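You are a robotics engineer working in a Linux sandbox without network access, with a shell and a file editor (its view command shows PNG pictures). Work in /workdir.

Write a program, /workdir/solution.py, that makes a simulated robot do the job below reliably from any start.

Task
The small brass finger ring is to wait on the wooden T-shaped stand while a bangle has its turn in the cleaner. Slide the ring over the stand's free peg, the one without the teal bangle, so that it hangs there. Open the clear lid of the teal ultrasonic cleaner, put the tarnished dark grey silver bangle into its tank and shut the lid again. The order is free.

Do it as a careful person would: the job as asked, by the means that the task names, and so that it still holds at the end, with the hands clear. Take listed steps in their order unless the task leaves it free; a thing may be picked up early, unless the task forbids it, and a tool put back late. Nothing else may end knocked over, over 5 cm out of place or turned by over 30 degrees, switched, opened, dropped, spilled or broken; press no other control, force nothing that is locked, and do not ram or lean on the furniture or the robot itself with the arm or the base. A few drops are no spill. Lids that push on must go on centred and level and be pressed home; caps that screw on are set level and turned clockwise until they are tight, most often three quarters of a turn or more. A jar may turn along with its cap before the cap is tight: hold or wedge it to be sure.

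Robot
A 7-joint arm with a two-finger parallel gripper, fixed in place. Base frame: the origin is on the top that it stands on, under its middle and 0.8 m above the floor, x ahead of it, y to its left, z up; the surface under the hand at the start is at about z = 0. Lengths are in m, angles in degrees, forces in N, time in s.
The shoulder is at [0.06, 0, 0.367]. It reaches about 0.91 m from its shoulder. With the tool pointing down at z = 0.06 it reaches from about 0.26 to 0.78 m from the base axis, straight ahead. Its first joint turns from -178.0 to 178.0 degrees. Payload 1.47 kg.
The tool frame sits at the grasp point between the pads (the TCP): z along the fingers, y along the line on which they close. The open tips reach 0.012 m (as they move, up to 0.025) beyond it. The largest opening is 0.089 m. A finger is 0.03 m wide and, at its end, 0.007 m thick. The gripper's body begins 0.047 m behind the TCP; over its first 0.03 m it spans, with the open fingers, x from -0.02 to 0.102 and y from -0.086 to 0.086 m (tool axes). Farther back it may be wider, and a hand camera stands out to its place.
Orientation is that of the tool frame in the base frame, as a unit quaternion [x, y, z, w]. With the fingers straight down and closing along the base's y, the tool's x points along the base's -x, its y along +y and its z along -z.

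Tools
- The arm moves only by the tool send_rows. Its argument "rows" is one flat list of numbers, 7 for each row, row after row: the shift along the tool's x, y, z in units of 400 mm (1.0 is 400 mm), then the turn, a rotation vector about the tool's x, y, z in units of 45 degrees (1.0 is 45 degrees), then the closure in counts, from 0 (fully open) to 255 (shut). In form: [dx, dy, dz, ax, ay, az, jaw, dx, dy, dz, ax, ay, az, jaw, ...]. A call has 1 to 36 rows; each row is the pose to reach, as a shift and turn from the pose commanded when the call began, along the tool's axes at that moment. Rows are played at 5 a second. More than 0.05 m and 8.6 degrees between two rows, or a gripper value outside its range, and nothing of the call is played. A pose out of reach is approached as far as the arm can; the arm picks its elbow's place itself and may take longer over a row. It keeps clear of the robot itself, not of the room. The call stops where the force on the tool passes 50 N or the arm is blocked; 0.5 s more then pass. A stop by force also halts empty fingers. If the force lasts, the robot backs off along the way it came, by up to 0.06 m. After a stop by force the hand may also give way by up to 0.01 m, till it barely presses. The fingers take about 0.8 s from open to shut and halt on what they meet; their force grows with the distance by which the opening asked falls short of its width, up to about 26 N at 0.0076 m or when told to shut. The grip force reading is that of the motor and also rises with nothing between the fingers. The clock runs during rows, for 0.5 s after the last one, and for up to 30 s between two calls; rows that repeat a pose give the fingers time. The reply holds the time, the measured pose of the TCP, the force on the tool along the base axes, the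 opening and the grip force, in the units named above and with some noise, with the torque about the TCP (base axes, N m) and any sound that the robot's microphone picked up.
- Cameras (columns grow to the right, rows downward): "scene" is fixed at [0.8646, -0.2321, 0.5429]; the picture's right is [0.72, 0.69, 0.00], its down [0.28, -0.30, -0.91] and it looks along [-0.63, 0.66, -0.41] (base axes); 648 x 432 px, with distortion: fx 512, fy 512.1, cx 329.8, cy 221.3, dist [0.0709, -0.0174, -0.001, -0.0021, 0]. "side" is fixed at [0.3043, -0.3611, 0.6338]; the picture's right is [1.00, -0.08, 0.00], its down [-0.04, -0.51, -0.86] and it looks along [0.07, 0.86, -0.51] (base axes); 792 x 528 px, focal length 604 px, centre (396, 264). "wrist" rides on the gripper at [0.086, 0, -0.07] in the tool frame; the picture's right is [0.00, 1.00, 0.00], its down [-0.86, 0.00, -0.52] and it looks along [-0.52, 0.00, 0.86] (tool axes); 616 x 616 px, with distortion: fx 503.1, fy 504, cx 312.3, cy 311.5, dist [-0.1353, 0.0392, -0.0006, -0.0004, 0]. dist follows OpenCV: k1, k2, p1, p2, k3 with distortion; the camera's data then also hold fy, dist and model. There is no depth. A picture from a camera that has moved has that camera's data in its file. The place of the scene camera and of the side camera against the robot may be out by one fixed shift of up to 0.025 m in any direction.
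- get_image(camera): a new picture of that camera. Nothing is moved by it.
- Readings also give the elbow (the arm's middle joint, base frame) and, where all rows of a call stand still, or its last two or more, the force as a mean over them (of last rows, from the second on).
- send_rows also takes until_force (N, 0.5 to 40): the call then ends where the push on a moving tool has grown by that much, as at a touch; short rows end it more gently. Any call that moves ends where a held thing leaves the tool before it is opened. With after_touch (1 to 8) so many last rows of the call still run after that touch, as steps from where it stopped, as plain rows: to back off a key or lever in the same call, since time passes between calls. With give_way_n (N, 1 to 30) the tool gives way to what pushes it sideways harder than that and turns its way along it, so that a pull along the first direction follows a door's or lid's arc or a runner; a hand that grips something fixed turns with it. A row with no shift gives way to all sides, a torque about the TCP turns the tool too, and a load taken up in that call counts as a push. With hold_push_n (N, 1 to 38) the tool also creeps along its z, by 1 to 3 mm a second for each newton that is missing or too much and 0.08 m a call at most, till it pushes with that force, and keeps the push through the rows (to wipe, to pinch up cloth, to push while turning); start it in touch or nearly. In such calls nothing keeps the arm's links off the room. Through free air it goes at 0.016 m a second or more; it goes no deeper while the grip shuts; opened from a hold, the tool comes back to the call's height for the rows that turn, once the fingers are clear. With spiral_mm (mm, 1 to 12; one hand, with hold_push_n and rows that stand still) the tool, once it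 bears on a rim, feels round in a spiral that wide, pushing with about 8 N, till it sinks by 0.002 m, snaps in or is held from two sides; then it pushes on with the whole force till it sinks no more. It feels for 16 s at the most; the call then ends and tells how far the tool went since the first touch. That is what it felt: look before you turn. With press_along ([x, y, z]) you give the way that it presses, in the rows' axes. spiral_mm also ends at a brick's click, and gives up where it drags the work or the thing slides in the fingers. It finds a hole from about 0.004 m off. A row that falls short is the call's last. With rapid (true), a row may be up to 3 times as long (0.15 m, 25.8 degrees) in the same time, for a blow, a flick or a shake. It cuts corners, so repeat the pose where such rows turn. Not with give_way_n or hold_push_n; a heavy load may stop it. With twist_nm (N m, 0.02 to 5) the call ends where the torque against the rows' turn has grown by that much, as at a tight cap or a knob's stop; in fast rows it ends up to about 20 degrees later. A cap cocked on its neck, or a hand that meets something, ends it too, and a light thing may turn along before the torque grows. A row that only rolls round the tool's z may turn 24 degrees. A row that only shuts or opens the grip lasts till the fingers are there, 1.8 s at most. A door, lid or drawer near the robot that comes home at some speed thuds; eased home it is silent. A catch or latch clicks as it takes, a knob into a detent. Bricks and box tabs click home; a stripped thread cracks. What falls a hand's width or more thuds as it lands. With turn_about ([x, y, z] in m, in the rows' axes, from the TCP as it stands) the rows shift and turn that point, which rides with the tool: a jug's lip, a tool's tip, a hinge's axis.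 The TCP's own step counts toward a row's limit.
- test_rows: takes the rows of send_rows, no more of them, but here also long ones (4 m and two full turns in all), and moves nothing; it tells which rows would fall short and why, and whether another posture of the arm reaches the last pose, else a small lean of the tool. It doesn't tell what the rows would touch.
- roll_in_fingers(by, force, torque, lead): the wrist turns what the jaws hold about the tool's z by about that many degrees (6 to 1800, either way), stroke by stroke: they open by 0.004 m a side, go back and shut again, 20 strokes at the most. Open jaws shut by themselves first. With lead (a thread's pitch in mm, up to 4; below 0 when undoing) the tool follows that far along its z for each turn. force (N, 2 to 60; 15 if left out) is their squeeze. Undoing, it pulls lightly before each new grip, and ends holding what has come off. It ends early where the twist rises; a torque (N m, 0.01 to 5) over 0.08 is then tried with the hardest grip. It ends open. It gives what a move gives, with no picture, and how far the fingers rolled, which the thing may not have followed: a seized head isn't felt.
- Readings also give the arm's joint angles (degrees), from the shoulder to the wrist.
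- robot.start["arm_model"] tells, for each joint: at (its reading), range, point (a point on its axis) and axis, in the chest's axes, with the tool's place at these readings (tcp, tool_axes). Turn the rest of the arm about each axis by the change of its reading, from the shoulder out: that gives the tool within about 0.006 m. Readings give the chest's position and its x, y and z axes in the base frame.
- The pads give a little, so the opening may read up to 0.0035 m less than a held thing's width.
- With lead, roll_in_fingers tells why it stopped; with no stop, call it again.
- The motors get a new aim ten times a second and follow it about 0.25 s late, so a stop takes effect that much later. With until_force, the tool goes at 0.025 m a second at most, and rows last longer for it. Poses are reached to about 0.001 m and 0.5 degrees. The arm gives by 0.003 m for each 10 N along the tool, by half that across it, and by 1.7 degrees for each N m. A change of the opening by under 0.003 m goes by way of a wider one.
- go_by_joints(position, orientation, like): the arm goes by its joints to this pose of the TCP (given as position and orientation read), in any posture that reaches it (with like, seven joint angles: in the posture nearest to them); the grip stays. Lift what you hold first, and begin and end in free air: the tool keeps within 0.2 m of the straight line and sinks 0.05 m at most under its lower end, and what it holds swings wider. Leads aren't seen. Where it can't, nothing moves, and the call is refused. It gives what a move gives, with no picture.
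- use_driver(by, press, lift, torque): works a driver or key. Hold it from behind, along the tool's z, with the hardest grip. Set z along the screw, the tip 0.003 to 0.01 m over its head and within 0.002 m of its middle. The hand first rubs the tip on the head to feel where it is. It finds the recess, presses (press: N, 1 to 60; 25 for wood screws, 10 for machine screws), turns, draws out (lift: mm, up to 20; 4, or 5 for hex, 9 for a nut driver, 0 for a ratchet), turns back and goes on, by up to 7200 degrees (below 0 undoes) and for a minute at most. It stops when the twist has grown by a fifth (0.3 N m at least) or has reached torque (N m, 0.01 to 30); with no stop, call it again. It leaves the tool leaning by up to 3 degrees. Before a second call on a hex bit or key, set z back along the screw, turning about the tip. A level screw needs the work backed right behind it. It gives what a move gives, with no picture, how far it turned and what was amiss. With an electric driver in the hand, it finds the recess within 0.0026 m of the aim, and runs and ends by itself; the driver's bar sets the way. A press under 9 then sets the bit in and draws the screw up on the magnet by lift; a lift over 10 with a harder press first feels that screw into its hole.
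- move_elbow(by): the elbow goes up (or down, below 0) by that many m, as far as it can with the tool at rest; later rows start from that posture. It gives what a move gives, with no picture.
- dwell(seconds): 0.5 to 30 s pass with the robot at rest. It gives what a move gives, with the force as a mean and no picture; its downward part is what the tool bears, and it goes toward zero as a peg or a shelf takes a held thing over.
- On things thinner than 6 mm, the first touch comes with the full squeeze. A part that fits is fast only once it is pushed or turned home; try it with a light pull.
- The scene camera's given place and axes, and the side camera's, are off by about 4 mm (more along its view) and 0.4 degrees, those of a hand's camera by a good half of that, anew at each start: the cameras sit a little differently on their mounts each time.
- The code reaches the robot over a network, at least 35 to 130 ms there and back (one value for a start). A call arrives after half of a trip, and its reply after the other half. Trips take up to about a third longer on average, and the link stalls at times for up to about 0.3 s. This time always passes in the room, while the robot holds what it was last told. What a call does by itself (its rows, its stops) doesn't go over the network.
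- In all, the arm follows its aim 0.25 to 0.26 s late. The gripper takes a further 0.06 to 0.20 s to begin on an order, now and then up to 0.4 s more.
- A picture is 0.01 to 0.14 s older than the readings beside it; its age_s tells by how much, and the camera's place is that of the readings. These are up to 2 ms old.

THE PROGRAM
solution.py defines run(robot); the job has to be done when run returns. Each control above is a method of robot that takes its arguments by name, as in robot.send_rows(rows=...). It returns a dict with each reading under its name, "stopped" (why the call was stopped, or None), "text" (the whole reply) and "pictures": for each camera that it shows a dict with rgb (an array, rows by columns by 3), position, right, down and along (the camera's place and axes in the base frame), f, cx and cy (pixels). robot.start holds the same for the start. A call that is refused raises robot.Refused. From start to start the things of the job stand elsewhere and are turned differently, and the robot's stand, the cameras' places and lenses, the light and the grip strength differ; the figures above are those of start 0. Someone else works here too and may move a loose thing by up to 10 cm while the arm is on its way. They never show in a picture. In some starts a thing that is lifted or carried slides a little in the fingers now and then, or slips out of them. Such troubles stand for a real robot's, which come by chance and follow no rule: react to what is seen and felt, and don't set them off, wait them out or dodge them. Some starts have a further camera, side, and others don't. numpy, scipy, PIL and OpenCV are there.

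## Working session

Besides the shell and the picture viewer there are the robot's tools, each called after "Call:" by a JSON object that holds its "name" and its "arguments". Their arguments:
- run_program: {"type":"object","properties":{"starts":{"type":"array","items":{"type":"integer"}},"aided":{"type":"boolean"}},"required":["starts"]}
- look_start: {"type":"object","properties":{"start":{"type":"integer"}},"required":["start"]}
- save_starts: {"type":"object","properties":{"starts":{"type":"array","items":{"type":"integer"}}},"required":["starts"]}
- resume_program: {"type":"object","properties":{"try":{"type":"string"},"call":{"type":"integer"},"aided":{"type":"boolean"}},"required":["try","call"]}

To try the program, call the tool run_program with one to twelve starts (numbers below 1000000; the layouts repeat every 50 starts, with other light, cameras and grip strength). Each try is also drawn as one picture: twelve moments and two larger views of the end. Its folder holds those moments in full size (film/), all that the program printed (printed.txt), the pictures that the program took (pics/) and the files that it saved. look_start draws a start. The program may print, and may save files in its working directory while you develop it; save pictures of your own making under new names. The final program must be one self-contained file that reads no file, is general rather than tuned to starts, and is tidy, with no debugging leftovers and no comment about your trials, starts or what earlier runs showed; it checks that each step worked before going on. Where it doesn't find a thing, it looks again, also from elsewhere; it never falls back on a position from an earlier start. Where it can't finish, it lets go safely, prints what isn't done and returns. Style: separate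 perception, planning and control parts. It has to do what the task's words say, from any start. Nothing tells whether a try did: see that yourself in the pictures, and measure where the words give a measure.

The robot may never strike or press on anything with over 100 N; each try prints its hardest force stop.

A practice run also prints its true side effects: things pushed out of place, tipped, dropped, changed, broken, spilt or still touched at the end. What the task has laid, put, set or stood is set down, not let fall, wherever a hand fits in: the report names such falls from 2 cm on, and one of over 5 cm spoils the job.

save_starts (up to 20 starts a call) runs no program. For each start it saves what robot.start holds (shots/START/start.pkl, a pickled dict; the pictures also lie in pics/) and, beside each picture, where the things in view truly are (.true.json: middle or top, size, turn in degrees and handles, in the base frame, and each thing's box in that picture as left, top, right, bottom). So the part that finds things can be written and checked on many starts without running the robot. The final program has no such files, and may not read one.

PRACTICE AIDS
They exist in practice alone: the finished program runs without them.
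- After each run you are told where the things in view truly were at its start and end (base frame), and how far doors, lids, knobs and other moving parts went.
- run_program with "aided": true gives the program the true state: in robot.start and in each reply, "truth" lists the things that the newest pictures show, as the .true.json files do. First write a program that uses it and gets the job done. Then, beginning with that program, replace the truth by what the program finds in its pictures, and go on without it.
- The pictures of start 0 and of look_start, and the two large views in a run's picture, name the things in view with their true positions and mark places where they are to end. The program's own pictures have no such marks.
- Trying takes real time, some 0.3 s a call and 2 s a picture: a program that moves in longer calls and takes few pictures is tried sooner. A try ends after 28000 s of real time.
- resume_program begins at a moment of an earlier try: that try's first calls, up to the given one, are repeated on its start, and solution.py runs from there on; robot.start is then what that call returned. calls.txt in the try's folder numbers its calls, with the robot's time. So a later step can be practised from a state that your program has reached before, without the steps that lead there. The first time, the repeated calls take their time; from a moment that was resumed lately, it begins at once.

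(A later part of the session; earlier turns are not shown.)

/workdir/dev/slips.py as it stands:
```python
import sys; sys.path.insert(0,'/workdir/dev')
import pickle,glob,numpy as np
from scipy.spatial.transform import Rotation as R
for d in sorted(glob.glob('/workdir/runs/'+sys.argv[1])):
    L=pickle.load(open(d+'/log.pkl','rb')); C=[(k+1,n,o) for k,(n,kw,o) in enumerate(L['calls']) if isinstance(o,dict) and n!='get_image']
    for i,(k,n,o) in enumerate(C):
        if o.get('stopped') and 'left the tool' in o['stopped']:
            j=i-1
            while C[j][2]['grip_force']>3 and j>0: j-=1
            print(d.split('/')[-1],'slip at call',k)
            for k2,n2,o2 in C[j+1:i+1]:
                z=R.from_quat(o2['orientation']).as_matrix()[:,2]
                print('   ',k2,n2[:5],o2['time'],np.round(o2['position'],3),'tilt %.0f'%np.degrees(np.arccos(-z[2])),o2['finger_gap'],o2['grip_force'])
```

Call:
{"name": "run_program", "arguments": {"starts": [1,10,13,14,15,16,17,18,19,20,22,24]}}

```text
start 1: the program ran to its end; ended at 639 s after 363 calls; force stops 0; side effects: grimy ring was dropped, not set down; picture: runs/019_start1/film.png
truly, at the start (base frame, m): grimy brass ring middle [0.545, 0.119, 0.002], turned -71.0 degrees; right peg of the stand top [0.447, 0.43, 0.215], turned 0.0 degrees; cleaner's lid middle [0.56, 0.358, 0.095], turned to -0.0 degrees (shut 0.0, open 100.0); grimy silver bangle middle [0.661, 0.091, 0.002], turned 91.0 degrees; cleaner's tank top [0.56, 0.36, 0.035], turned 0.0 degrees; enamelled bangle middle [0.343, 0.444, 0.191], turned 0.0 degrees; engraved barrel bead middle [0.136, 0.339, 0.005], turned 99.0 degrees; large crystal bead middle [0.07, 0.33, 0.005], turned 140.0 degrees; large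 crystal bead middle [0.066, 0.341, 0.005], turned 0.0 degrees; zigzag tube bead middle [0.131, 0.316, 0.005], turned 60.0 degrees; zigzag tube bead middle [0.133, 0.325, 0.004], turned 71.0 degrees; large crystal bead middle [0.06, 0.331, 0.005], turned 70.0 degrees; striped glass pendant middle [0.089, 0.322, 0.004], turned 8.0 degrees; twisted glass bead middle [0.098, 0.299, 0.005], turned 162.0 degrees; small crystal bead middle [0.084, 0.358, 0.003], turned -109.0 degrees; small wooden bead middle [0.092, 0.347, 0.002], turned 0.0 degrees
truly, at the end (base frame, m): grimy brass ring middle [0.347, 0.174, 0.006], turned -74.0 degrees; right peg of the stand top [0.447, 0.43, 0.215], turned 0.0 degrees; cleaner's lid middle [0.56, 0.358, 0.095], turned to -0.0 degrees (shut 0.0, open 100.0); grimy silver bangle middle [0.559, 0.36, 0.038], turned -56.0 degrees; cleaner's tank top [0.56, 0.36, 0.035], turned 0.0 degrees; enamelled bangle middle [0.343, 0.444, 0.191], turned 0.0 degrees; display stand middle [0.393, 0.44, 0.114], turned 0.0 degrees; cleaner's time key middle [0.52, 0.28, 0.035], slid to -0.0 (shut 0.0, open 0.002); small glass bead middle [0.316, 0.332, 0.002], turned -21.0 degrees; small glass bead middle [0.306, 0.353, 0.002], turned -83.0 degrees; ear wire middle [0.295, 0.304, 0.001], turned -127.0 degrees; jump ring middle [0.295, 0.33, 0.0], turned 137.0 degrees; ultrasonic cleaner middle [0.56, 0.341, 0.046], turned 0.0 degrees; small wooden bead middle [0.295, 0.392, 0.002], turned -152.0 degrees; beaded ball middle [0.254, 0.26, 0.011], turned 32.0 degrees; ear wire middle [0.259, 0.326, 0.001], turned 0.0 degrees
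truly, parts that move: cleaner's lid turns from 0 (shut) to 100 (open) degrees: -0 at the start, -0 to 98.2 on the way, -0 at the end; threaded glass bead turns from -152 (shut) to 168 (open) degrees: -0 at the start, -0 to -0 on the way, -0 at the end; cleaner's time key slides from 0 (shut) to 2 (open) mm: -0 at the start, -0 to -0 on the way, -0 at the end; earring hook turns from -100 (shut) to 100 (open) degrees: -0 at the start, -0 to -0 on the way, -0 at the end; cleaner's start key slides from 0 (shut) to 2 (open) mm: -0 at the start, -0 to -0 on the way, -0 at the end; UV lamp's start key slides from 0 (shut) to 2 (open) mm: -0 at the start, -0 to -0 on the way, -0 at the end; UV lamp's drawer slides from 0 (shut) to 85 (open) mm: 0 at the start, 0 to 0 on the way, 0 at the end; polisher's switch turns from -10 (shut) to 10 (open) degrees: -10 at the start, -10 to -10 on the way, -10 at the end
load_bangle: stopped in row 5: the held thing left the tool; the commanded pose is now the measured one
check_hold: the bangle slipped out of the fingers
hang_ring: stopped in row 4: the held thing left the tool; the commanded pose is now the measured one
check_hold: the ring slipped out of the fingers
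hang_ring: the held thing left the tool; the commanded pose is now the measured one
check_hold: the ring slipped out of the fingers
hang_ring: the held thing left the tool; the commanded pose is now the measured one
check_hold: the ring slipped out of the fingers
hang_ring: the hand met something above the ring
hang_ring: the hand met something above the ring
hang_ring: the hand met something above the ring
hang_ring: the hand met something above the ring
hang_ring: the hand met something above the ring
Not done: hanging the ring

start 10: the program ran to its end; ended at 614 s after 361 calls; force stops 0; side effects: grimy ring was dropped, not set down; picture: runs/019_start10/film.png
truly, at the start (base frame, m): grimy brass ring middle [0.68, 0.238, 0.002], turned -144.0 degrees; right peg of the stand top [0.447, 0.43, 0.215], turned 0.0 degrees; cleaner's lid middle [0.56, 0.358, 0.095], turned to -0.0 degrees (shut 0.0, open 100.0); grimy silver bangle middle [0.465, 0.1, 0.002], turned -77.0 degrees; ear wire middle [0.411, 0.125, 0.001], turned 64.0 degrees; findings dish middle [0.34, 0.16, 0.014], turned 0.0 degrees; small glass bead middle [0.286, 0.166, 0.002], turned 168.0 degrees; silver thread spool middle [0.209, 0.187, 0.012], turned -178.0 degrees; small wooden bead middle [0.306, 0.227, 0.002], turned 155.0 degrees; ear wire middle [0.285, 0.227, 0.001], turned -140.0 degrees
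truly, at the end (base frame, m): grimy brass ring middle [0.478, 0.449, 0.002], turned 176.0 degrees; right peg of the stand top [0.447, 0.43, 0.215], turned 0.0 degrees; cleaner's lid middle [0.56, 0.358, 0.095], turned to -0.0 degrees (shut 0.0, open 100.0); grimy silver bangle middle [0.562, 0.362, 0.038], turned -81.0 degrees; enamelled bangle middle [0.343, 0.444, 0.191], turned 0.0 degrees; display stand middle [0.393, 0.44, 0.114], turned 0.0 degrees; cleaner's time key middle [0.52, 0.28, 0.035], slid to -0.0 (shut 0.0, open 0.002); small glass bead middle [0.316, 0.332, 0.002], turned -21.0 degrees; small glass bead middle [0.306, 0.353, 0.002], turned -83.0 degrees; ear wire middle [0.295, 0.304, 0.001], turned -127.0 degrees; jump ring middle [0.295, 0.33, 0.0], turned 137.0 degrees; ultrasonic cleaner middle [0.56, 0.341, 0.046], turned 0.0 degrees; small wooden bead middle [0.295, 0.392, 0.002], turned -152.0 degrees; beaded ball middle [0.254, 0.26, 0.011], turned 32.0 degrees; ear wire middle [0.259, 0.326, 0.001], turned 0.0 degrees; earring hook middle [0.256, 0.307, 0.002], turned to -0.0 degrees (shut -100.0, open 100.0)
truly, parts that move: cleaner's lid turns from 0 (shut) to 100 (open) degrees: -0 at the start, -0 to 97.9 on the way, -0 at the end; cleaner's time key slides from 0 (shut) to 2 (open) mm: -0 at the start, -0 to -0 on the way, -0 at the end; cleaner's start key slides from 0 (shut) to 2 (open) mm: -0 at the start, -0 to -0 on the way, -0 at the end; earring hook turns from -100 (shut) to 100 (open) degrees: -0 at the start, -0 to -0 on the way, -0 at the end; UV lamp's start key slides from 0 (shut) to 2 (open) mm: -0 at the start, -0 to -0 on the way, -0 at the end; UV lamp's drawer slides from 0 (shut) to 85 (open) mm: 0 at the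 start, 0 to 0 on the way, 0 at the end; polisher's switch turns from -10 (shut) to 10 (open) degrees: -10 at the start, -10 to -10 on the way, -10 at the end; threaded wooden bead turns from -3 (shut) to 317 (open) degrees: 0 at the start, 0 to 0 on the way, 0 at the end
load_bangle: stopped in row 6: the held thing left the tool; the commanded pose is now the measured one
check_hold: the bangle slipped out of the fingers
hang_ring: the held thing left the tool; the commanded pose is now the measured one
check_hold: the ring slipped out of the fingers
hang_ring: the ring is no longer where it was seen
hang_ring: stopped in row 18: the held thing left the tool; the commanded pose is now the measured one
check_hold: the ring slipped out of the fingers
hang_ring: stopped in row 6: the held thing left the tool; the commanded pose is now the measured one
check_hold: the ring slipped out of the fingers
hang_ring: stopped in row 5: the held thing left the tool; the commanded pose is now the measured one
check_hold: the ring slipped out of the fingers
hang_ring: the ring lies where the hand cannot take it
hang_ring: the ring lies where the hand cannot take it
hang_ring: the ring lies where the hand cannot take it
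Not done: hanging the ring

start 13: the program ran to its end; ended at 262 s after 146 calls; force stops 0; side effects: none; picture: runs/019_start13/film.png
truly, at the start (base frame, m): grimy brass ring middle [0.578, 0.102, 0.002], turned -11.0 degrees; right peg of the stand top [0.397, 0.43, 0.215], turned 0.0 degrees; cleaner's lid middle [0.51, 0.358, 0.095], turned to -0.0 degrees (shut 0.0, open 100.0); grimy silver bangle middle [0.498, 0.145, 0.002], turned -174.0 degrees; cleaner's tank top [0.51, 0.36, 0.035], turned 0.0 degrees; enamelled bangle middle [0.293, 0.444, 0.191], turned 0.0 degrees; cleaner's time key middle [0.47, 0.28, 0.035], slid to -0.0 (shut 0.0, open 0.002); display stand middle [0.343, 0.44, 0.114], turned 0.0 degrees; ultrasonic cleaner middle [0.51, 0.341, 0.046], turned 0.0 degrees; cleaner's start key middle [0.55, 0.28, 0.035], slid to -0.0 (shut 0.0, open 0.002)
truly, at the end (base frame, m): grimy brass ring middle [0.397, 0.433, 0.208], turned 0.0 degrees; right peg of the stand top [0.398, 0.43, 0.215], turned 0.0 degrees; cleaner's lid middle [0.51, 0.358, 0.095], turned to -0.0 degrees (shut 0.0, open 100.0); grimy silver bangle middle [0.51, 0.359, 0.038], turned 125.0 degrees; enamelled bangle middle [0.293, 0.444, 0.191], turned 0.0 degrees; display stand middle [0.343, 0.44, 0.114], turned 0.0 degrees; cleaner's time key middle [0.47, 0.28, 0.035], slid to -0.0 (shut 0.0, open 0.002); small glass bead middle [0.266, 0.332, 0.002], turned -21.0 degrees; small glass bead middle [0.256, 0.353, 0.002], turned -83.0 degrees; ear wire middle [0.245, 0.304, 0.001], turned -127.0 degrees; jump ring middle [0.245, 0.33, 0.0], turned 137.0 degrees; ultrasonic cleaner middle [0.51, 0.341, 0.046], turned 0.0 degrees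; small wooden bead middle [0.245, 0.392, 0.002], turned -152.0 degrees; beaded ball middle [0.204, 0.26, 0.011], turned 32.0 degrees; ear wire middle [0.209, 0.326, 0.001], turned 0.0 degrees; earring hook middle [0.206, 0.307, 0.002], turned to -0.0 degrees (shut -100.0, open 100.0)
truly, parts that move: cleaner's lid turns from 0 (shut) to 100 (open) degrees: -0 at the start, -0 to 97.8 on the way, -0 at the end; cleaner's time key slides from 0 (shut) to 2 (open) mm: -0 at the start, -0 to -0 on the way, -0 at the end; cleaner's start key slides from 0 (shut) to 2 (open) mm: -0 at the start, -0 to -0 on the way, -0 at the end; earring hook turns from -100 (shut) to 100 (open) degrees: -0 at the start, -0 to -0 on the way, -0 at the end; UV lamp's start key slides from 0 (shut) to 2 (open) mm: -0 at the start, -0 to -0 on the way, -0 at the end; UV lamp's drawer slides from 0 (shut) to 85 (open) mm: 0 at the start, 0 to 0 on the way, 0 at the end; polisher's switch turns from -10 (shut) to 10 (open) degrees: -10 at the start, -10 to -10 on the way, -10 at the end
The job is done.

start 14: the program ran to its end; ended at 253 s after 143 calls; force stops 0; side effects: none; picture: runs/019_start14/film.png
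truly, at the start (base frame, m): grimy brass ring middle [0.537, 0.02, 0.002], turned 158.0 degrees; right peg of the stand top [0.497, 0.43, 0.215], turned 0.0 degrees; cleaner's lid middle [0.61, 0.358, 0.095], turned to -0.0 degrees (shut 0.0, open 100.0); grimy silver bangle middle [0.603, -0.032, 0.002], turned -154.0 degrees; cleaner's tank top [0.61, 0.36, 0.035], turned 0.0 degrees; enamelled bangle middle [0.393, 0.444, 0.191], turned 0.0 degrees; engraved barrel bead middle [0.186, 0.339, 0.005], turned 99.0 degrees; zigzag tube bead middle [0.181, 0.316, 0.005], turned 60.0 degrees; zigzag tube bead middle [0.183, 0.325, 0.004], turned 71.0 degrees; engraved barrel bead middle [0.214, 0.356, 0.006], turned -65.0 degrees; zigzag tube bead middle [0.195, 0.313, 0.005], turned 80.0 degrees; zigzag tube bead middle [0.195, 0.322, 0.004], turned -173.0 degrees; zigzag tube bead middle [0.186, 0.308, 0.004], turned 105.0 degrees; twisted glass bead middle [0.148, 0.299, 0.005], turned 162.0 degrees; striped glass pendant middle [0.139, 0.322, 0.004], turned 8.0 degrees; large crystal bead middle [0.12, 0.33, 0.005], turned 140.0 degrees
truly, at the end (base frame, m): grimy brass ring middle [0.497, 0.433, 0.208], turned 175.0 degrees; right peg of the stand top [0.497, 0.43, 0.215], turned 0.0 degrees; cleaner's lid middle [0.61, 0.358, 0.095], turned to -0.0 degrees (shut 0.0, open 100.0); grimy silver bangle middle [0.611, 0.36, 0.038], turned -153.0 degrees; enamelled bangle middle [0.393, 0.444, 0.191], turned 0.0 degrees; display stand middle [0.443, 0.44, 0.114], turned 0.0 degrees; cleaner's time key middle [0.57, 0.28, 0.035], slid to -0.0 (shut 0.0, open 0.002); small glass bead middle [0.366, 0.332, 0.002], turned -21.0 degrees; small glass bead middle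 [0.356, 0.353, 0.002], turned -83.0 degrees; ear wire middle [0.345, 0.304, 0.001], turned -127.0 degrees; ultrasonic cleaner middle [0.61, 0.341, 0.046], turned 0.0 degrees; small wooden bead middle [0.345, 0.392, 0.002], turned -152.0 degrees; beaded ball middle [0.304, 0.26, 0.011], turned 32.0 degrees; ear wire middle [0.309, 0.326, 0.001], turned 0.0 degrees; earring hook middle [0.306, 0.307, 0.002], turned to -0.0 degrees (shut -100.0, open 100.0); ear wire middle [0.339, 0.407, 0.001], turned -129.0 degrees
truly, parts that move: cleaner's lid turns from 0 (shut) to 100 (open) degrees: -0 at the start, -0 to 97.7 on the way, -0 at the end; threaded glass bead turns from -152 (shut) to 168 (open) degrees: -0 at the start, -0 to -0 on the way, -0 at the end; threaded crystal bead turns from -205 (shut) to 115 (open) degrees: -0 at the start, -0 to -0 on the way, -0 at the end; earring hook turns from -100 (shut) to 100 (open) degrees: -0 at the start, -0 to -0 on the way, -0 at the end; cleaner's time key slides from 0 (shut) to 2 (open) mm: -0 at the start, -0 to -0 on the way, -0 at the end; cleaner's start key slides from 0 (shut) to 2 (open) mm: -0 at the start, -0 to -0 on the way, -0 at the end; UV lamp's start key slides from 0 (shut) to 2 (open) mm: -0 at the start, -0 to -0 on the way, -0 at the end; UV lamp's drawer slides from 0 (shut) to 85 (open) mm: 0 at the start, 0 to 0 on the way, 0 at the end
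The job is done.

start 15: the program ran to its end; ended at 476 s after 280 calls; force stops 0; side effects: none; picture: runs/019_start15/film.png
truly, at the start (base frame, m): grimy brass ring middle [0.611, 0.053, 0.002], turned 13.0 degrees; right peg of the stand top [0.447, 0.43, 0.215], turned 0.0 degrees; cleaner's lid middle [0.56, 0.358, 0.095], turned to -0.0 degrees (shut 0.0, open 100.0); grimy silver bangle middle [0.469, 0.138, 0.002], turned -178.0 degrees; cleaner's tank top [0.56, 0.36, 0.035], turned 0.0 degrees; enamelled bangle middle [0.343, 0.444, 0.191], turned 0.0 degrees; findings dish middle [0.34, 0.16, 0.014], turned 0.0 degrees
truly, at the end (base frame, m): grimy brass ring middle [0.447, 0.434, 0.208], turned -177.0 degrees; right peg of the stand top [0.448, 0.43, 0.215], turned 0.0 degrees; cleaner's lid middle [0.56, 0.358, 0.095], turned to -0.0 degrees (shut 0.0, open 100.0); grimy silver bangle middle [0.561, 0.36, 0.038], turned 126.0 degrees; enamelled bangle middle [0.343, 0.444, 0.191], turned 0.0 degrees; display stand middle [0.393, 0.44, 0.114], turned 0.0 degrees; cleaner's time key middle [0.52, 0.28, 0.035], slid to -0.0 (shut 0.0, open 0.002); small glass bead middle [0.316, 0.332, 0.002], turned -21.0 degrees; small glass bead middle [0.306, 0.353, 0.002], turned -83.0 degrees; ear wire middle [0.295, 0.304, 0.001], turned -127.0 degrees; jump ring middle [0.295, 0.33, 0.0], turned 137.0 degrees; ultrasonic cleaner middle [0.56, 0.341, 0.046], turned 0.0 degrees; small wooden bead middle [0.295, 0.392, 0.002], turned -152.0 degrees; beaded ball middle [0.254, 0.26, 0.011], turned 32.0 degrees; ear wire middle [0.259, 0.326, 0.001], turned 0.0 degrees; earring hook middle [0.256, 0.307, 0.002], turned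 to -0.0 degrees (shut -100.0, open 100.0)
truly, parts that move: cleaner's lid turns from 0 (shut) to 100 (open) degrees: -0 at the start, -0 to 98.4 on the way, -0 at the end; cleaner's time key slides from 0 (shut) to 2 (open) mm: -0 at the start, -0 to -0 on the way, -0 at the end; cleaner's start key slides from 0 (shut) to 2 (open) mm: -0 at the start, -0 to -0 on the way, -0 at the end; earring hook turns from -100 (shut) to 100 (open) degrees: -0 at the start, -0 to -0 on the way, -0 at the end; pliers handle turns from 0 (shut) to 26 (open) degrees: -0 at the start, -0 to -0 on the way, -0 at the end; brooch needle turns from 0 (shut) to 120 (open) degrees: -0 at the start, -0 to -0 on the way, -0 at the end; UV lamp's start key slides from 0 (shut) to 2 (open) mm: -0 at the start, -0 to -0 on the way, -0 at the end; UV lamp's drawer slides from 0 (shut) to 85 (open) mm: 0 at the start, 0 to 0 on the way, 0 at the end
load_bangle: the bangle is no longer where it was seen
load_bangle: stopped in row 19: the held thing left the tool; the commanded pose is now the measured one
check_hold: the bangle slipped out of the fingers
load_bangle: the bangle slipped out of the fingers
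shut_lid: there is no clear way to where the hand has to go
shut_lid: there is no clear way to where the hand has to go
hang_ring: the held thing left the tool; the commanded pose is now the measured one
check_hold: the ring slipped out of the fingers
hang_ring: the ring is no longer where it was seen
The job is done.

start 16: the program ran to its end; ended at 269 s after 146 calls; force stops 0; side effects: none; picture: runs/019_start16/film.png
truly, at the start (base frame, m): grimy brass ring middle [0.321, 0.061, 0.002], turned 156.0 degrees; right peg of the stand top [0.447, 0.43, 0.215], turned 0.0 degrees; cleaner's lid middle [0.56, 0.358, 0.095], turned to -0.0 degrees (shut 0.0, open 100.0); grimy silver bangle middle [0.649, 0.055, 0.002], turned -55.0 degrees; cleaner's tank top [0.56, 0.36, 0.035], turned 0.0 degrees; enamelled bangle middle [0.343, 0.444, 0.191], turned 0.0 degrees; display stand middle [0.393, 0.44, 0.114], turned 0.0 degrees; pliers handle middle [0.216, 0.447, 0.01], turned to -0.0 degrees (shut 0.0, open 26.0); amber resin bead middle [0.244, 0.436, 0.012], turned 0.0 degrees; round-nose pliers middle [0.183, 0.465, 0.008], turned 0.0 degrees; abalone shell middle [0.154, 0.457, 0.008], turned 0.0 degrees; spiral bead earring middle [0.199, 0.392, 0.006], turned 0.0 degrees; spiral bead middle [0.211, 0.394, 0.006], turned -3.0 degrees; brooch needle middle [0.18, 0.408, 0.002], turned to -0.0 degrees (shut 0.0, open 120.0); ground-open cowrie shell middle [0.241, 0.404, 0.005], turned -96.0 degrees; brooch pin middle [0.181, 0.408, 0.002], turned 25.0 degrees
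truly, at the end (base frame, m): grimy brass ring middle [0.447, 0.433, 0.208], turned -178.0 degrees; right peg of the stand top [0.447, 0.43, 0.215], turned 0.0 degrees; cleaner's lid middle [0.56, 0.358, 0.095], turned to -0.0 degrees (shut 0.0, open 100.0); grimy silver bangle middle [0.56, 0.359, 0.038], turned -55.0 degrees; enamelled bangle middle [0.343, 0.444, 0.191], turned 0.0 degrees; display stand middle [0.393, 0.44, 0.114], turned 0.0 degrees; cleaner's time key middle [0.52, 0.28, 0.035], slid to -0.0 (shut 0.0, open 0.002); small glass bead middle [0.316, 0.332, 0.002], turned -21.0 degrees; small glass bead middle [0.306, 0.353, 0.002], turned -83.0 degrees; ear wire middle [0.295, 0.304, 0.001], turned -127.0 degrees; jump ring middle [0.295, 0.33, 0.0], turned 137.0 degrees; ultrasonic cleaner middle [0.56, 0.341, 0.046], turned 0.0 degrees; small wooden bead middle [0.295, 0.392, 0.002], turned -152.0 degrees; beaded ball middle [0.254, 0.26, 0.011], turned 32.0 degrees; ear wire middle [0.259, 0.326, 0.001], turned 0.0 degrees; earring hook middle [0.256, 0.307, 0.002], turned to -0.0 degrees (shut -100.0, open 100.0)
truly, parts that move: cleaner's lid turns from 0 (shut) to 100 (open) degrees: -0 at the start, -0 to 97.8 on the way, -0 at the end; pliers handle turns from 0 (shut) to 26 (open) degrees: -0 at the start, -0 to -0 on the way, -0 at the end; brooch needle turns from 0 (shut) to 120 (open) degrees: -0 at the start, -0 to -0 on the way, -0 at the end; cleaner's time key slides from 0 (shut) to 2 (open) mm: -0 at the start, -0 to -0 on the way, -0 at the end; earring hook turns from -100 (shut) to 100 (open) degrees: -0 at the start, -0 to -0 on the way, -0 at the end; cleaner's start key slides from 0 (shut) to 2 (open) mm: -0 at the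 start, -0 to -0 on the way, -0 at the end; UV lamp's start key slides from 0 (shut) to 2 (open) mm: -0 at the start, -0 to -0 on the way, -0 at the end; UV lamp's drawer slides from 0 (shut) to 85 (open) mm: 0 at the start, 0 to 0 on the way, 0 at the end
The job is done.

start 17: the program ran to its end; ended at 249 s after 144 calls; force stops 0; side effects: none; picture: runs/019_start17/film.png
truly, at the start (base frame, m): grimy brass ring middle [0.278, 0.042, 0.002], turned 33.0 degrees; right peg of the stand top [0.447, 0.43, 0.215], turned 0.0 degrees; cleaner's lid middle [0.56, 0.358, 0.095], turned to -0.0 degrees (shut 0.0, open 100.0); grimy silver bangle middle [0.386, 0.058, 0.002], turned -28.0 degrees; cleaner's tank top [0.56, 0.36, 0.035], turned 0.0 degrees; ear wire middle [0.411, 0.125, 0.001], turned 64.0 degrees; findings dish middle [0.34, 0.16, 0.014], turned 0.0 degrees; cleaner's time key middle [0.52, 0.28, 0.035], slid to -0.0 (shut 0.0, open 0.002); small wooden bead middle [0.306, 0.227, 0.002], turned 155.0 degrees
truly, at the end (base frame, m): grimy brass ring middle [0.448, 0.434, 0.208], turned -5.0 degrees; right peg of the stand top [0.448, 0.43, 0.215], turned 0.0 degrees; cleaner's lid middle [0.56, 0.433, 0.161], turned to 98.3 degrees (shut 0.0, open 100.0); grimy silver bangle middle [0.56, 0.359, 0.038], turned -29.0 degrees; cleaner's tank top [0.56, 0.36, 0.035], turned 0.0 degrees; enamelled bangle middle [0.343, 0.444, 0.191], turned 0.0 degrees; display stand middle [0.393, 0.44, 0.114], turned 0.0 degrees; cleaner's time key middle [0.52, 0.28, 0.035], slid to -0.0 (shut 0.0, open 0.002); small glass bead middle [0.316, 0.332, 0.002], turned -21.0 degrees; small glass bead middle [0.306, 0.353,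 0.002], turned -83.0 degrees; ear wire middle [0.295, 0.304, 0.001], turned -127.0 degrees; jump ring middle [0.295, 0.33, 0.0], turned 137.0 degrees; ultrasonic cleaner middle [0.56, 0.341, 0.046], turned 0.0 degrees; small wooden bead middle [0.295, 0.392, 0.002], turned -152.0 degrees; beaded ball middle [0.254, 0.26, 0.011], turned 32.0 degrees; ear wire middle [0.259, 0.326, 0.001], turned 0.0 degrees
truly, parts that move: cleaner's lid turns from 0 (shut) to 100 (open) degrees: -0 at the start, -0 to 98.3 on the way, 98.3 at the end; cleaner's time key slides from 0 (shut) to 2 (open) mm: -0 at the start, -0 to -0 on the way, -0 at the end; cleaner's start key slides from 0 (shut) to 2 (open) mm: -0 at the start, -0 to -0 on the way, -0 at the end; earring hook turns from -100 (shut) to 100 (open) degrees: -0 at the start, -0 to -0 on the way, -0 at the end; UV lamp's start key slides from 0 (shut) to 2 (open) mm: -0 at the start, -0 to -0 on the way, -0 at the end; UV lamp's drawer slides from 0 (shut) to 85 (open) mm: 0 at the start, 0 to 0 on the way, 0 at the end; organiser lid turns from 0 (shut) to 178 (open) degrees: -0 at the start, -0 to -0 on the way, -0 at the end; organiser latch turns from 0 (shut) to 80 (open) degrees: -0 at the start, -0 to -0 on the way, -0 at the end
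shut_lid: there is no clear way to where the hand has to go
shut_lid: there is no clear way to where the hand has to go
shut_lid: there is no clear way to where the hand has to go
Not done: shutting the lid

start 18: the program ran to its end; ended at 360 s after 208 calls; force stops 0; side effects: none; picture: runs/019_start18/film.png
truly, at the start (base frame, m): grimy brass ring middle [0.452, 0.17, 0.002], turned 94.0 degrees; right peg of the stand top [0.447, 0.43, 0.215], turned 0.0 degrees; cleaner's lid middle [0.56, 0.358, 0.095], turned to -0.0 degrees (shut 0.0, open 100.0); grimy silver bangle middle [0.503, 0.046, 0.002], turned -115.0 degrees; cleaner's tank top [0.56, 0.36, 0.035], turned 0.0 degrees; ear wire middle [0.411, 0.125, 0.001], turned 64.0 degrees; findings dish middle [0.34, 0.16, 0.014], turned 0.0 degrees; small glass bead middle [0.286, 0.166, 0.002], turned 168.0 degrees
truly, at the end (base frame, m): grimy brass ring middle [0.448, 0.432, 0.208], turned 1.0 degrees; right peg of the stand top [0.448, 0.43, 0.215], turned 0.0 degrees; cleaner's lid middle [0.56, 0.358, 0.095], turned to -0.0 degrees (shut 0.0, open 100.0); grimy silver bangle middle [0.559, 0.36, 0.038], turned -134.0 degrees; enamelled bangle middle [0.343, 0.444, 0.191], turned 0.0 degrees; display stand middle [0.393, 0.44, 0.114], turned 0.0 degrees; cleaner's time key middle [0.52, 0.28, 0.035], slid to -0.0 (shut 0.0, open 0.002); small glass bead middle [0.316, 0.332, 0.002], turned -21.0 degrees; small glass bead middle [0.306, 0.353, 0.002], turned -83.0 degrees; ear wire middle [0.295, 0.304, 0.001], turned -127.0 degrees; jump ring middle [0.295, 0.33, 0.0], turned 137.0 degrees; ultrasonic cleaner middle [0.56, 0.341, 0.046], turned 0.0 degrees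; small wooden bead middle [0.295, 0.392, 0.002], turned -152.0 degrees; beaded ball middle [0.254, 0.26, 0.011], turned 32.0 degrees; ear wire middle [0.259, 0.326, 0.001], turned 0.0 degrees; earring hook middle [0.256, 0.307, 0.002], turned to -0.0 degrees (shut -100.0, open 100.0)
truly, parts that move: cleaner's lid turns from 0 (shut) to 100 (open) degrees: -0 at the start, -0 to 97.5 on the way, -0 at the end; cleaner's time key slides from 0 (shut) to 2 (open) mm: -0 at the start, -0 to -0 on the way, -0 at the end; cleaner's start key slides from 0 (shut) to 2 (open) mm: -0 at the start, -0 to -0 on the way, -0 at the end; earring hook turns from -100 (shut) to 100 (open) degrees: -0 at the start, -0 to -0 on the way, -0 at the end; UV lamp's start key slides from 0 (shut) to 2 (open) mm: -0 at the start, -0 to -0 on the way, -0 at the end; UV lamp's drawer slides from 0 (shut) to 85 (open) mm: 0 at the start, 0 to 0 on the way, 0 at the end
load_bangle: stopped in row 5: the held thing left the tool; the commanded pose is now the measured one
check_hold: the bangle slipped out of the fingers
hang_ring: stopped in row 4: the held thing left the tool; the commanded pose is now the measured one
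check_hold: the ring slipped out of the fingers
The job is done.

start 19: the program ran to its end; ended at 270 s after 155 calls; force stops 0; side effects: none; picture: runs/019_start19/film.png
truly, at the start (base frame, m): grimy brass ring middle [0.592, 0.028, 0.002], turned -172.0 degrees; right peg of the stand top [0.497, 0.43, 0.215], turned 0.0 degrees; cleaner's lid middle [0.61, 0.358, 0.095], turned to -0.0 degrees (shut 0.0, open 100.0); grimy silver bangle middle [0.679, 0.161, 0.002], turned -31.0 degrees; cleaner's tank top [0.61, 0.36, 0.035], turned 0.0 degrees; enamelled bangle middle [0.393, 0.444, 0.191], turned 0.0 degrees; abalone shell middle [0.204, 0.457, 0.008], turned 0.0 degrees; spiral bead earring middle [0.249, 0.392, 0.006], turned 0.0 degrees; pliers handle middle [0.266, 0.447, 0.01], turned to -0.0 degrees (shut 0.0, open 26.0); engraved barrel bead middle [0.214, 0.356, 0.006], turned -65.0 degrees; spiral bead middle [0.261, 0.394, 0.006], turned -3.0 degrees; round-nose pliers middle [0.233, 0.465, 0.008], turned 0.0 degrees; amber resin bead middle [0.294, 0.436, 0.012], turned 0.0 degrees; wire hoop middle [0.172, 0.412, 0.004], turned 62.0 degrees; display stand middle [0.443, 0.44, 0.114], turned 0.0 degrees; wire hoop middle [0.173, 0.413, 0.003], turned 80.0 degrees
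truly, at the end (base frame, m): grimy brass ring middle [0.498, 0.432, 0.208], turned 180.0 degrees; right peg of the stand top [0.498, 0.43, 0.215], turned 0.0 degrees; cleaner's lid middle [0.61, 0.358, 0.095], turned to -0.0 degrees (shut 0.0, open 100.0); grimy silver bangle middle [0.61, 0.36, 0.038], turned -61.0 degrees; enamelled bangle middle [0.393, 0.444, 0.191], turned 0.0 degrees; display stand middle [0.443, 0.44, 0.114], turned 0.0 degrees; cleaner's time key middle [0.57, 0.28, 0.035], slid to -0.0 (shut 0.0, open 0.002); small glass bead middle [0.366, 0.332, 0.002], turned -21.0 degrees; small glass bead middle [0.356, 0.353, 0.002], turned -83.0 degrees; ear wire middle [0.345, 0.304, 0.001], turned -127.0 degrees; jump ring middle [0.345, 0.33, 0.0], turned 137.0 degrees; ultrasonic cleaner middle [0.61, 0.341, 0.046], turned 0.0 degrees; small wooden bead middle [0.345, 0.392, 0.002], turned -152.0 degrees; beaded ball middle [0.304, 0.26, 0.011], turned 32.0 degrees; ear wire middle [0.309, 0.326, 0.001], turned 0.0 degrees; earring hook middle [0.306, 0.307, 0.002], turned to -0.0 degrees (shut -100.0, open 100.0)
truly, parts that move: cleaner's lid turns from 0 (shut) to 100 (open) degrees: -0 at the start, -0 to 98.7 on the way, -0 at the end; pliers handle turns from 0 (shut) to 26 (open) degrees: -0 at the start, -0 to -0 on the way, -0 at the end; threaded glass bead turns from -152 (shut) to 168 (open) degrees: -0 at the start, -0 to -0 on the way, -0 at the end; earring hook turns from -100 (shut) to 100 (open) degrees: -0 at the start, -0 to -0 on the way, -0 at the end; cleaner's time key slides from 0 (shut) to 2 (open) mm: -0 at the start, -0 to -0 on the way, -0 at the end; cleaner's start key slides from 0 (shut) to 2 (open) mm: -0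 at the start, -0 to -0 on the way, -0 at the end; UV lamp's start key slides from 0 (shut) to 2 (open) mm: -0 at the start, -0 to -0 on the way, -0 at the end; UV lamp's drawer slides from 0 (shut) to 85 (open) mm: 0 at the start, 0 to 0 on the way, 0 at the end
inspect: there is no clear way to where the hand has to go
The job is done.

start 20: the program ran to its end; ended at 331 s after 191 calls; force stops 0; side effects: none; picture: runs/019_start20/film.png
truly, at the start (base frame, m): grimy brass ring middle [0.273, 0.073, 0.002], turned 156.0 degrees; right peg of the stand top [0.397, 0.43, 0.215], turned 0.0 degrees; cleaner's lid middle [0.51, 0.358, 0.095], turned to -0.0 degrees (shut 0.0, open 100.0); grimy silver bangle middle [0.443, 0.063, 0.002], turned -4.0 degrees; cleaner's tank top [0.51, 0.36, 0.035], turned 0.0 degrees; ear wire middle [0.361, 0.125, 0.001], turned 64.0 degrees; findings dish middle [0.29, 0.16, 0.014], turned 0.0 degrees; cleaner's time key middle [0.47, 0.28, 0.035], slid to -0.0 (shut 0.0, open 0.002); cleaner's start key middle [0.55, 0.28, 0.035], slid to -0.0 (shut 0.0, open 0.002)
truly, at the end (base frame, m): grimy brass ring middle [0.397, 0.433, 0.208], turned 179.0 degrees; right peg of the stand top [0.398, 0.43, 0.215], turned 0.0 degrees; cleaner's lid middle [0.51, 0.358, 0.095], turned to -0.0 degrees (shut 0.0, open 100.0); grimy silver bangle middle [0.511, 0.36, 0.038], turned -4.0 degrees; cleaner's tank top [0.51, 0.36, 0.035], turned 0.0 degrees; enamelled bangle middle [0.293, 0.444, 0.191], turned 0.0 degrees; display stand middle [0.343, 0.44, 0.114], turned 0.0 degrees; cleaner's time key middle [0.47, 0.28, 0.035], slid to -0.0 (shut 0.0, open 0.002); small glass bead middle [0.266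, 0.332, 0.002], turned -21.0 degrees; small glass bead middle [0.256, 0.353, 0.002], turned -83.0 degrees; ear wire middle [0.245, 0.304, 0.001], turned -127.0 degrees; jump ring middle [0.245, 0.33, 0.0], turned 137.0 degrees; ultrasonic cleaner middle [0.51, 0.341, 0.046], turned 0.0 degrees; small wooden bead middle [0.245, 0.392, 0.002], turned -152.0 degrees; beaded ball middle [0.204, 0.26, 0.011], turned 32.0 degrees; ear wire middle [0.209, 0.326, 0.001], turned 0.0 degrees
truly, parts that move: cleaner's lid turns from 0 (shut) to 100 (open) degrees: -0 at the start, -0 to 97.1 on the way, -0 at the end; cleaner's time key slides from 0 (shut) to 2 (open) mm: -0 at the start, -0 to -0 on the way, -0 at the end; cleaner's start key slides from 0 (shut) to 2 (open) mm: -0 at the start, -0 to -0 on the way, -0 at the end; earring hook turns from -100 (shut) to 100 (open) degrees: -0 at the start, -0 to -0 on the way, -0 at the end; UV lamp's start key slides from 0 (shut) to 2 (open) mm: -0 at the start, -0 to -0 on the way, -0 at the end; UV lamp's drawer slides from 0 (shut) to 85 (open) mm: 0 at the start, 0 to 0 on the way, 0 at the end; organiser lid turns from 0 (shut) to 178 (open) degrees: -0 at the start, -0 to -0 on the way, -0 at the end
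hang_ring: stopped in row 12: the held thing left the tool; the commanded pose is now the measured one
check_hold: the ring slipped out of the fingers
The job is done.

start 22: the program ran to its end; ended at 446 s after 263 calls; force stops 0; side effects: none; picture: runs/019_start22/film.png
truly, at the start (base frame, m): grimy brass ring middle [0.63, 0.198, 0.002], turned -74.0 degrees; right peg of the stand top [0.447, 0.43, 0.215], turned 0.0 degrees; cleaner's lid middle [0.56, 0.358, 0.095], turned to -0.0 degrees (shut 0.0, open 100.0); grimy silver bangle middle [0.576, 0.061, 0.002], turned -113.0 degrees; cleaner's tank top [0.56, 0.36, 0.035], turned 0.0 degrees
truly, at the end (base frame, m): grimy brass ring middle [0.447, 0.433, 0.208], turned -7.0 degrees; right peg of the stand top [0.447, 0.43, 0.215], turned 0.0 degrees; cleaner's lid middle [0.56, 0.358, 0.095], turned to -0.0 degrees (shut 0.0, open 100.0); grimy silver bangle middle [0.561, 0.361, 0.038], turned -139.0 degrees; cleaner's tank top [0.56, 0.36, 0.035], turned 0.0 degrees; enamelled bangle middle [0.343, 0.444, 0.191], turned 0.0 degrees; display stand middle [0.393, 0.44, 0.114], turned 0.0 degrees; cleaner's time key middle [0.52, 0.28, 0.035], slid to -0.0 (shut 0.0, open 0.002); small glass bead middle [0.316, 0.332, 0.002], turned -21.0 degrees; small glass bead middle [0.306, 0.353, 0.002], turned -83.0 degrees; ear wire middle [0.295, 0.304, 0.001], turned -127.0 degrees; ultrasonic cleaner middle [0.56, 0.341, 0.046], turned 0.0 degrees; small wooden bead middle [0.295, 0.392, 0.002], turned -152.0 degrees; beaded ball middle [0.254, 0.26, 0.011], turned 32.0 degrees; ear wire middle [0.259, 0.326, 0.001], turned 0.0 degrees; earring hook middle [0.256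, 0.307, 0.002], turned to -0.0 degrees (shut -100.0, open 100.0)
truly, parts that move: cleaner's lid turns from 0 (shut) to 100 (open) degrees: -0 at the start, -0 to 98.2 on the way, -0 at the end; cleaner's time key slides from 0 (shut) to 2 (open) mm: -0 at the start, -0 to -0 on the way, -0 at the end; cleaner's start key slides from 0 (shut) to 2 (open) mm: -0 at the start, -0 to -0 on the way, -0 at the end; earring hook turns from -100 (shut) to 100 (open) degrees: -0 at the start, -0 to -0 on the way, -0 at the end; UV lamp's start key slides from 0 (shut) to 2 (open) mm: -0 at the start, -0 to -0 on the way, -0 at the end; UV lamp's drawer slides from 0 (shut) to 85 (open) mm: 0 at the start, 0 to 0 on the way, 0 at the end; polisher's switch turns from -10 (shut) to 10 (open) degrees: -10 at the start, -10 to -10 on the way, -10 at the end
load_bangle: stopped in row 6: the held thing left the tool; the commanded pose is now the measured one
check_hold: the bangle slipped out of the fingers
load_bangle: the bangle is no longer where it was seen
load_bangle: the bangle is no longer where it was seen
load_bangle: the bangle is no longer where it was seen
The job is done.

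start 24: the program ran to its end; ended at 275 s after 153 calls; force stops 0; side effects: none; picture: runs/019_start24/film.png
truly, at the start (base frame, m): grimy brass ring middle [0.435, 0.058, 0.002], turned 47.0 degrees; right peg of the stand top [0.397, 0.43, 0.215], turned 0.0 degrees; cleaner's lid middle [0.51, 0.358, 0.095], turned to -0.0 degrees (shut 0.0, open 100.0); grimy silver bangle middle [0.444, -0.043, 0.002], turned -50.0 degrees; cleaner's tank top [0.51, 0.36, 0.035], turned 0.0 degrees; enamelled bangle middle [0.293, 0.444, 0.191], turned 0.0 degrees; cleaner's time key middle [0.47, 0.28, 0.035], slid to -0.0 (shut 0.0, open 0.002); display stand middle [0.343, 0.44, 0.114], turned 0.0 degrees; ultrasonic cleaner middle [0.51, 0.341, 0.046], turned 0.0 degrees; cleaner's start key middle [0.55, 0.28, 0.035], slid to -0.0 (shut 0.0, open 0.002); findings dish middle [0.29, 0.16, 0.014], turned 0.0 degrees
truly, at the end (base frame, m): grimy brass ring middle [0.397, 0.433, 0.208], turned 7.0 degrees; right peg of the stand top [0.397, 0.43, 0.215], turned 0.0 degrees; cleaner's lid middle [0.51, 0.358, 0.095], turned to -0.0 degrees (shut 0.0, open 100.0); grimy silver bangle middle [0.511, 0.36, 0.038], turned -50.0 degrees; enamelled bangle middle [0.293, 0.444, 0.191], turned 0.0 degrees; display stand middle [0.343, 0.44, 0.114], turned 0.0 degrees; cleaner's time key middle [0.47, 0.28, 0.035], slid to -0.0 (shut 0.0, open 0.002); small glass bead middle [0.266, 0.332, 0.002], turned -21.0 degrees; small glass bead middle [0.256, 0.353, 0.002], turned -83.0 degrees; ear wire middle [0.245, 0.304, 0.001], turned -127.0 degrees; jump ring middle [0.245, 0.33, 0.0], turned 137.0 degrees; ultrasonic cleaner middle [0.51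, 0.341, 0.046], turned 0.0 degrees; small wooden bead middle [0.245, 0.392, 0.002], turned -152.0 degrees; beaded ball middle [0.204, 0.26, 0.011], turned 32.0 degrees; ear wire middle [0.209, 0.326, 0.001], turned 0.0 degrees; earring hook middle [0.206, 0.307, 0.002], turned to -0.0 degrees (shut -100.0, open 100.0)
truly, parts that move: cleaner's lid turns from 0 (shut) to 100 (open) degrees: -0 at the start, -0 to 97.8 on the way, -0 at the end; cleaner's time key slides from 0 (shut) to 2 (open) mm: -0 at the start, -0 to -0 on the way, -0 at the end; cleaner's start key slides from 0 (shut) to 2 (open) mm: -0 at the start, -0 to -0 on the way, -0 at the end; earring hook turns from -100 (shut) to 100 (open) degrees: -0 at the start, -0 to -0 on the way, -0 at the end; UV lamp's start key slides from 0 (shut) to 2 (open) mm: -0 at the start, -0 to -0 on the way, -0 at the end; UV lamp's drawer slides from 0 (shut) to 85 (open) mm: 0 at the start, 0 to 0 on the way, 0 at the end
The job is done.
```

```bash
cd /workdir && for s in 1 10 15; do python dev/slips.py "019_start$s" 2>/dev/null; done; grep -h "held \|no longer\|slipped" runs/019_start15/dev.txt runs/019_start10/dev.txt | cut -c1-140
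```

```text
019_start1 slip at call 58
    51 send_ 91.7 [0.662 0.092 0.02 ] tilt 0 0.0672 10.3
    52 send_ 93.5 [0.66  0.091 0.054] tilt nan 0.0672 10.4
    53 send_ 97.3 [0.56  0.214 0.054] tilt 0 0.0672 10.6
    54 dwell 98.3 [0.56  0.214 0.054] tilt 0 0.0672 10.6
    56 send_ 100.4 [0.56  0.215 0.159] tilt 0 0.0672 10.5
    57 go_by 101.2 [0.561 0.216 0.152] tilt 0 0.0672 10.4
    58 send_ 102.6 [0.558 0.33  0.143] tilt 0 0.0636 0.0
019_start1 slip at call 154
    153 send_ 291.2 [0.545 0.119 0.025] tilt 0 0.0244 12.8
    154 send_ 292.4 [0.546 0.119 0.044] tilt 0 0.0185 0.1
019_start1 slip at call 190
    186 send_ 339.8 [0.545 0.117 0.025] tilt 0 0.0234 13.8
    187 send_ 341.5 [0.544 0.117 0.06 ] tilt 0 0.0234 13.6
    188 send_ 343.9 [0.545 0.117 0.164] tilt 0 0.0234 13.1
    189 go_by 345.6 [0.422 0.182 0.213] tilt 35 0.0234 13.9
    190 go_by 347.2 [0.399 0.248 0.228] tilt 62 0.0181 0.1
019_start1 slip at call 228
    221 send_ 398.3 [0.43  0.354 0.028] tilt 50 0.0235 10.8
    222 send_ 400.5 [0.392 0.333 0.064] tilt 50 0.0235 11.3
    223 send_ 409.9 [0.392 0.334 0.169] tilt 50 0.0235 11.0
    224 go_by 412.0 [0.43  0.241 0.186] tilt 44 0.0235 11.2
    225 go_by 413.7 [0.405 0.163 0.186] tilt 28 0.0235 11.1
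    226 go_by 415.5 [0.345 0.154 0.185] tilt 4 0.0235 11.3
    227 go_by 417.2 [0.334 0.18  0.178] tilt 25 0.0235 10.9
    228 go_by 419.0 [0.368 0.166 0.18 ] tilt 41 0.019 0.0
019_start10 slip at call 64
    63 send_ 118.9 [0.466 0.099 0.02 ] tilt 0 0.0675 11.0
    64 send_ 120.6 [0.465 0.101 0.052] tilt 0 0.0624 0.1
019_start10 slip at call 164
    161 send_ 287.3 [0.68  0.238 0.025] tilt 0 0.0238 11.7
    162 send_ 289.1 [0.678 0.238 0.06 ] tilt 0 0.0238 11.5
    163 send_ 291.7 [0.68  0.239 0.162] tilt 0 0.0238 11.7
    164 go_by 293.9 [0.501 0.255 0.18 ] tilt 40 0.0181 0.0
019_start10 slip at call 223
    221 send_ 383.2 [0.352 0.32  0.026] tilt 0 0.0243 12.2
    222 send_ 385.0 [0.352 0.319 0.059] tilt 0 0.0243 11.6
    223 send_ 389.9 [0.386 0.286 0.06 ] tilt 1 0.0185 0.0
019_start10 slip at call 261
    260 send_ 448.6 [0.373 0.297 0.026] tilt 1 0.0241 11.5
    261 send_ 450.3 [0.376 0.296 0.062] tilt 1 0.0169 0.1
019_start10 slip at call 296
    290 send_ 496.7 [0.384 0.301 0.026] tilt 1 0.0237 10.9
    291 send_ 498.5 [0.383 0.3   0.061] tilt 1 0.0237 11.8
    292 send_ 505.2 [0.402 0.271 0.06 ] tilt 1 0.0237 11.6
    293 send_ 507.1 [0.403 0.268 0.165] tilt 1 0.0237 11.7
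    294 go_by 509.4 [0.337 0.229 0.206] tilt 36 0.0237 11.7
    295 go_by 511.3 [0.406 0.258 0.237] tilt 70 0.0237 11.2
    296 send_ 512.7 [0.421 0.29  0.237] tilt 71 0.0191 0.0
019_start15 slip at call 91
    89 send_ 157.1 [0.471 0.137 0.02 ] tilt 0 0.0675 12.9
    90 send_ 158.8 [0.469 0.139 0.053] tilt 0 0.0675 12.3
    91 send_ 164.0 [0.534 0.194 0.055] tilt 0 0.0628 0.1
019_start15 slip at call 127
    117 send_ 204.4 [0.526 0.196 0.019] tilt 0 0.0677 12.6
    118 send_ 206.2 [0.525 0.196 0.054] tilt 0 0.0677 13.3
    119 send_ 210.2 [0.559 0.214 0.054] tilt 0 0.0677 13.6
    120 dwell 211.2 [0.559 0.214 0.054] tilt 0 0.0677 13.3
    122 send_ 213.4 [0.558 0.214 0.16 ] tilt 0 0.0677 13.3
    123 go_by 214.4 [0.56  0.214 0.152] tilt 0 0.0677 13.6
    124 send_ 216.1 [0.561 0.361 0.14 ] tilt 0 0.0677 12.9
    125 dwell 217.2 [0.561 0.361 0.14 ] tilt 0 0.0677 13.5
    127 send_ 222.0 [0.559 0.359 0.07 ] tilt 0 0.0628 0.2
019_start15 slip at call 198
    195 send_ 344.3 [0.611 0.053 0.026] tilt 0 0.0239 15.7
    196 send_ 346.0 [0.611 0.053 0.06 ] tilt 0 0.0239 15.7
    197 send_ 348.5 [0.608 0.052 0.166] tilt 0 0.0239 16.1
    198 go_by 350.0 [0.534 0.095 0.176] tilt 16 0.0178 0.1
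load_bangle: the bangle is no longer where it was seen
   [stop] 91 send_rows stopped in row 19: the held thing left the tool; the commanded pose is now the measured one
load_bangle: stopped in row 19: the held thing left the tool; the commanded pose is now the measured one
check_hold: the bangle slipped out of the fingers
    held bangle [-0.4 -0.  18. ] [ 0.2 -0.2 -0. ] support 0.61 88 gap 0.0677
    held bangle [ 0.1  0.1 17.5] [ 0.1 -0.1 -0. ] support 0.62 85 gap 0.0677
   [stop] 127 send_rows stopped in row 20: the held thing left the tool; the commanded pose is now the measured one
load_bangle: the bangle slipped out of the fingers
   [stop] 198 go_by_joints the held thing left the tool; the commanded pose is now the measured one
hang_ring: the held thing left the tool; the commanded pose is now the measured one
check_hold: the ring slipped out of the fingers
hang_ring: the ring is no longer where it was seen
    held ring [-0.6  0.1 24.3] [-0.  -0.9  0. ] support 0.82 84 gap 0.0239
    held ring [ 0.5 -0.1 23.1] [ 0.  -0.7 -0. ] support 0.73 83 gap 0.0239
   [stop] 64 send_rows stopped in row 6: the held thing left the tool; the commanded pose is now the measured one
load_bangle: stopped in row 6: the held thing left the tool; the commanded pose is now the measured one
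check_hold: the bangle slipped out of the fingers
    held bangle [ 0.6 -0.  17.2] [-0.   0.4 -0. ] support 0.81 84 gap 0.0674
    held bangle [ 0.3  0.  17.7] [ 0.1 -0.1 -0. ] support 0.59 85 gap 0.0674
   [stop] 164 go_by_joints the held thing left the tool; the commanded pose is now the measured one
hang_ring: the held thing left the tool; the commanded pose is now the measured one
check_hold: the ring slipped out of the fingers
hang_ring: the ring is no longer where it was seen
   [stop] 223 send_rows stopped in row 18: the held thing left the tool; the commanded pose is now the measured one
hang_ring: stopped in row 18: the held thing left the tool; the commanded pose is now the measured one
check_hold: the ring slipped out of the fingers
   [stop] 261 send_rows stopped in row 6: the held thing left the tool; the commanded pose is now the measured one
hang_ring: stopped in row 6: the held thing left the tool; the commanded pose is now the measured one
check_hold: the ring slipped out of the fingers
   [stop] 296 send_rows stopped in row 5: the held thing left the tool; the commanded pose is now the measured one
hang_ring: stopped in row 5: the held thing left the tool; the commanded pose is now the measured one
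check_hold: the ring slipped out of the fingers
```

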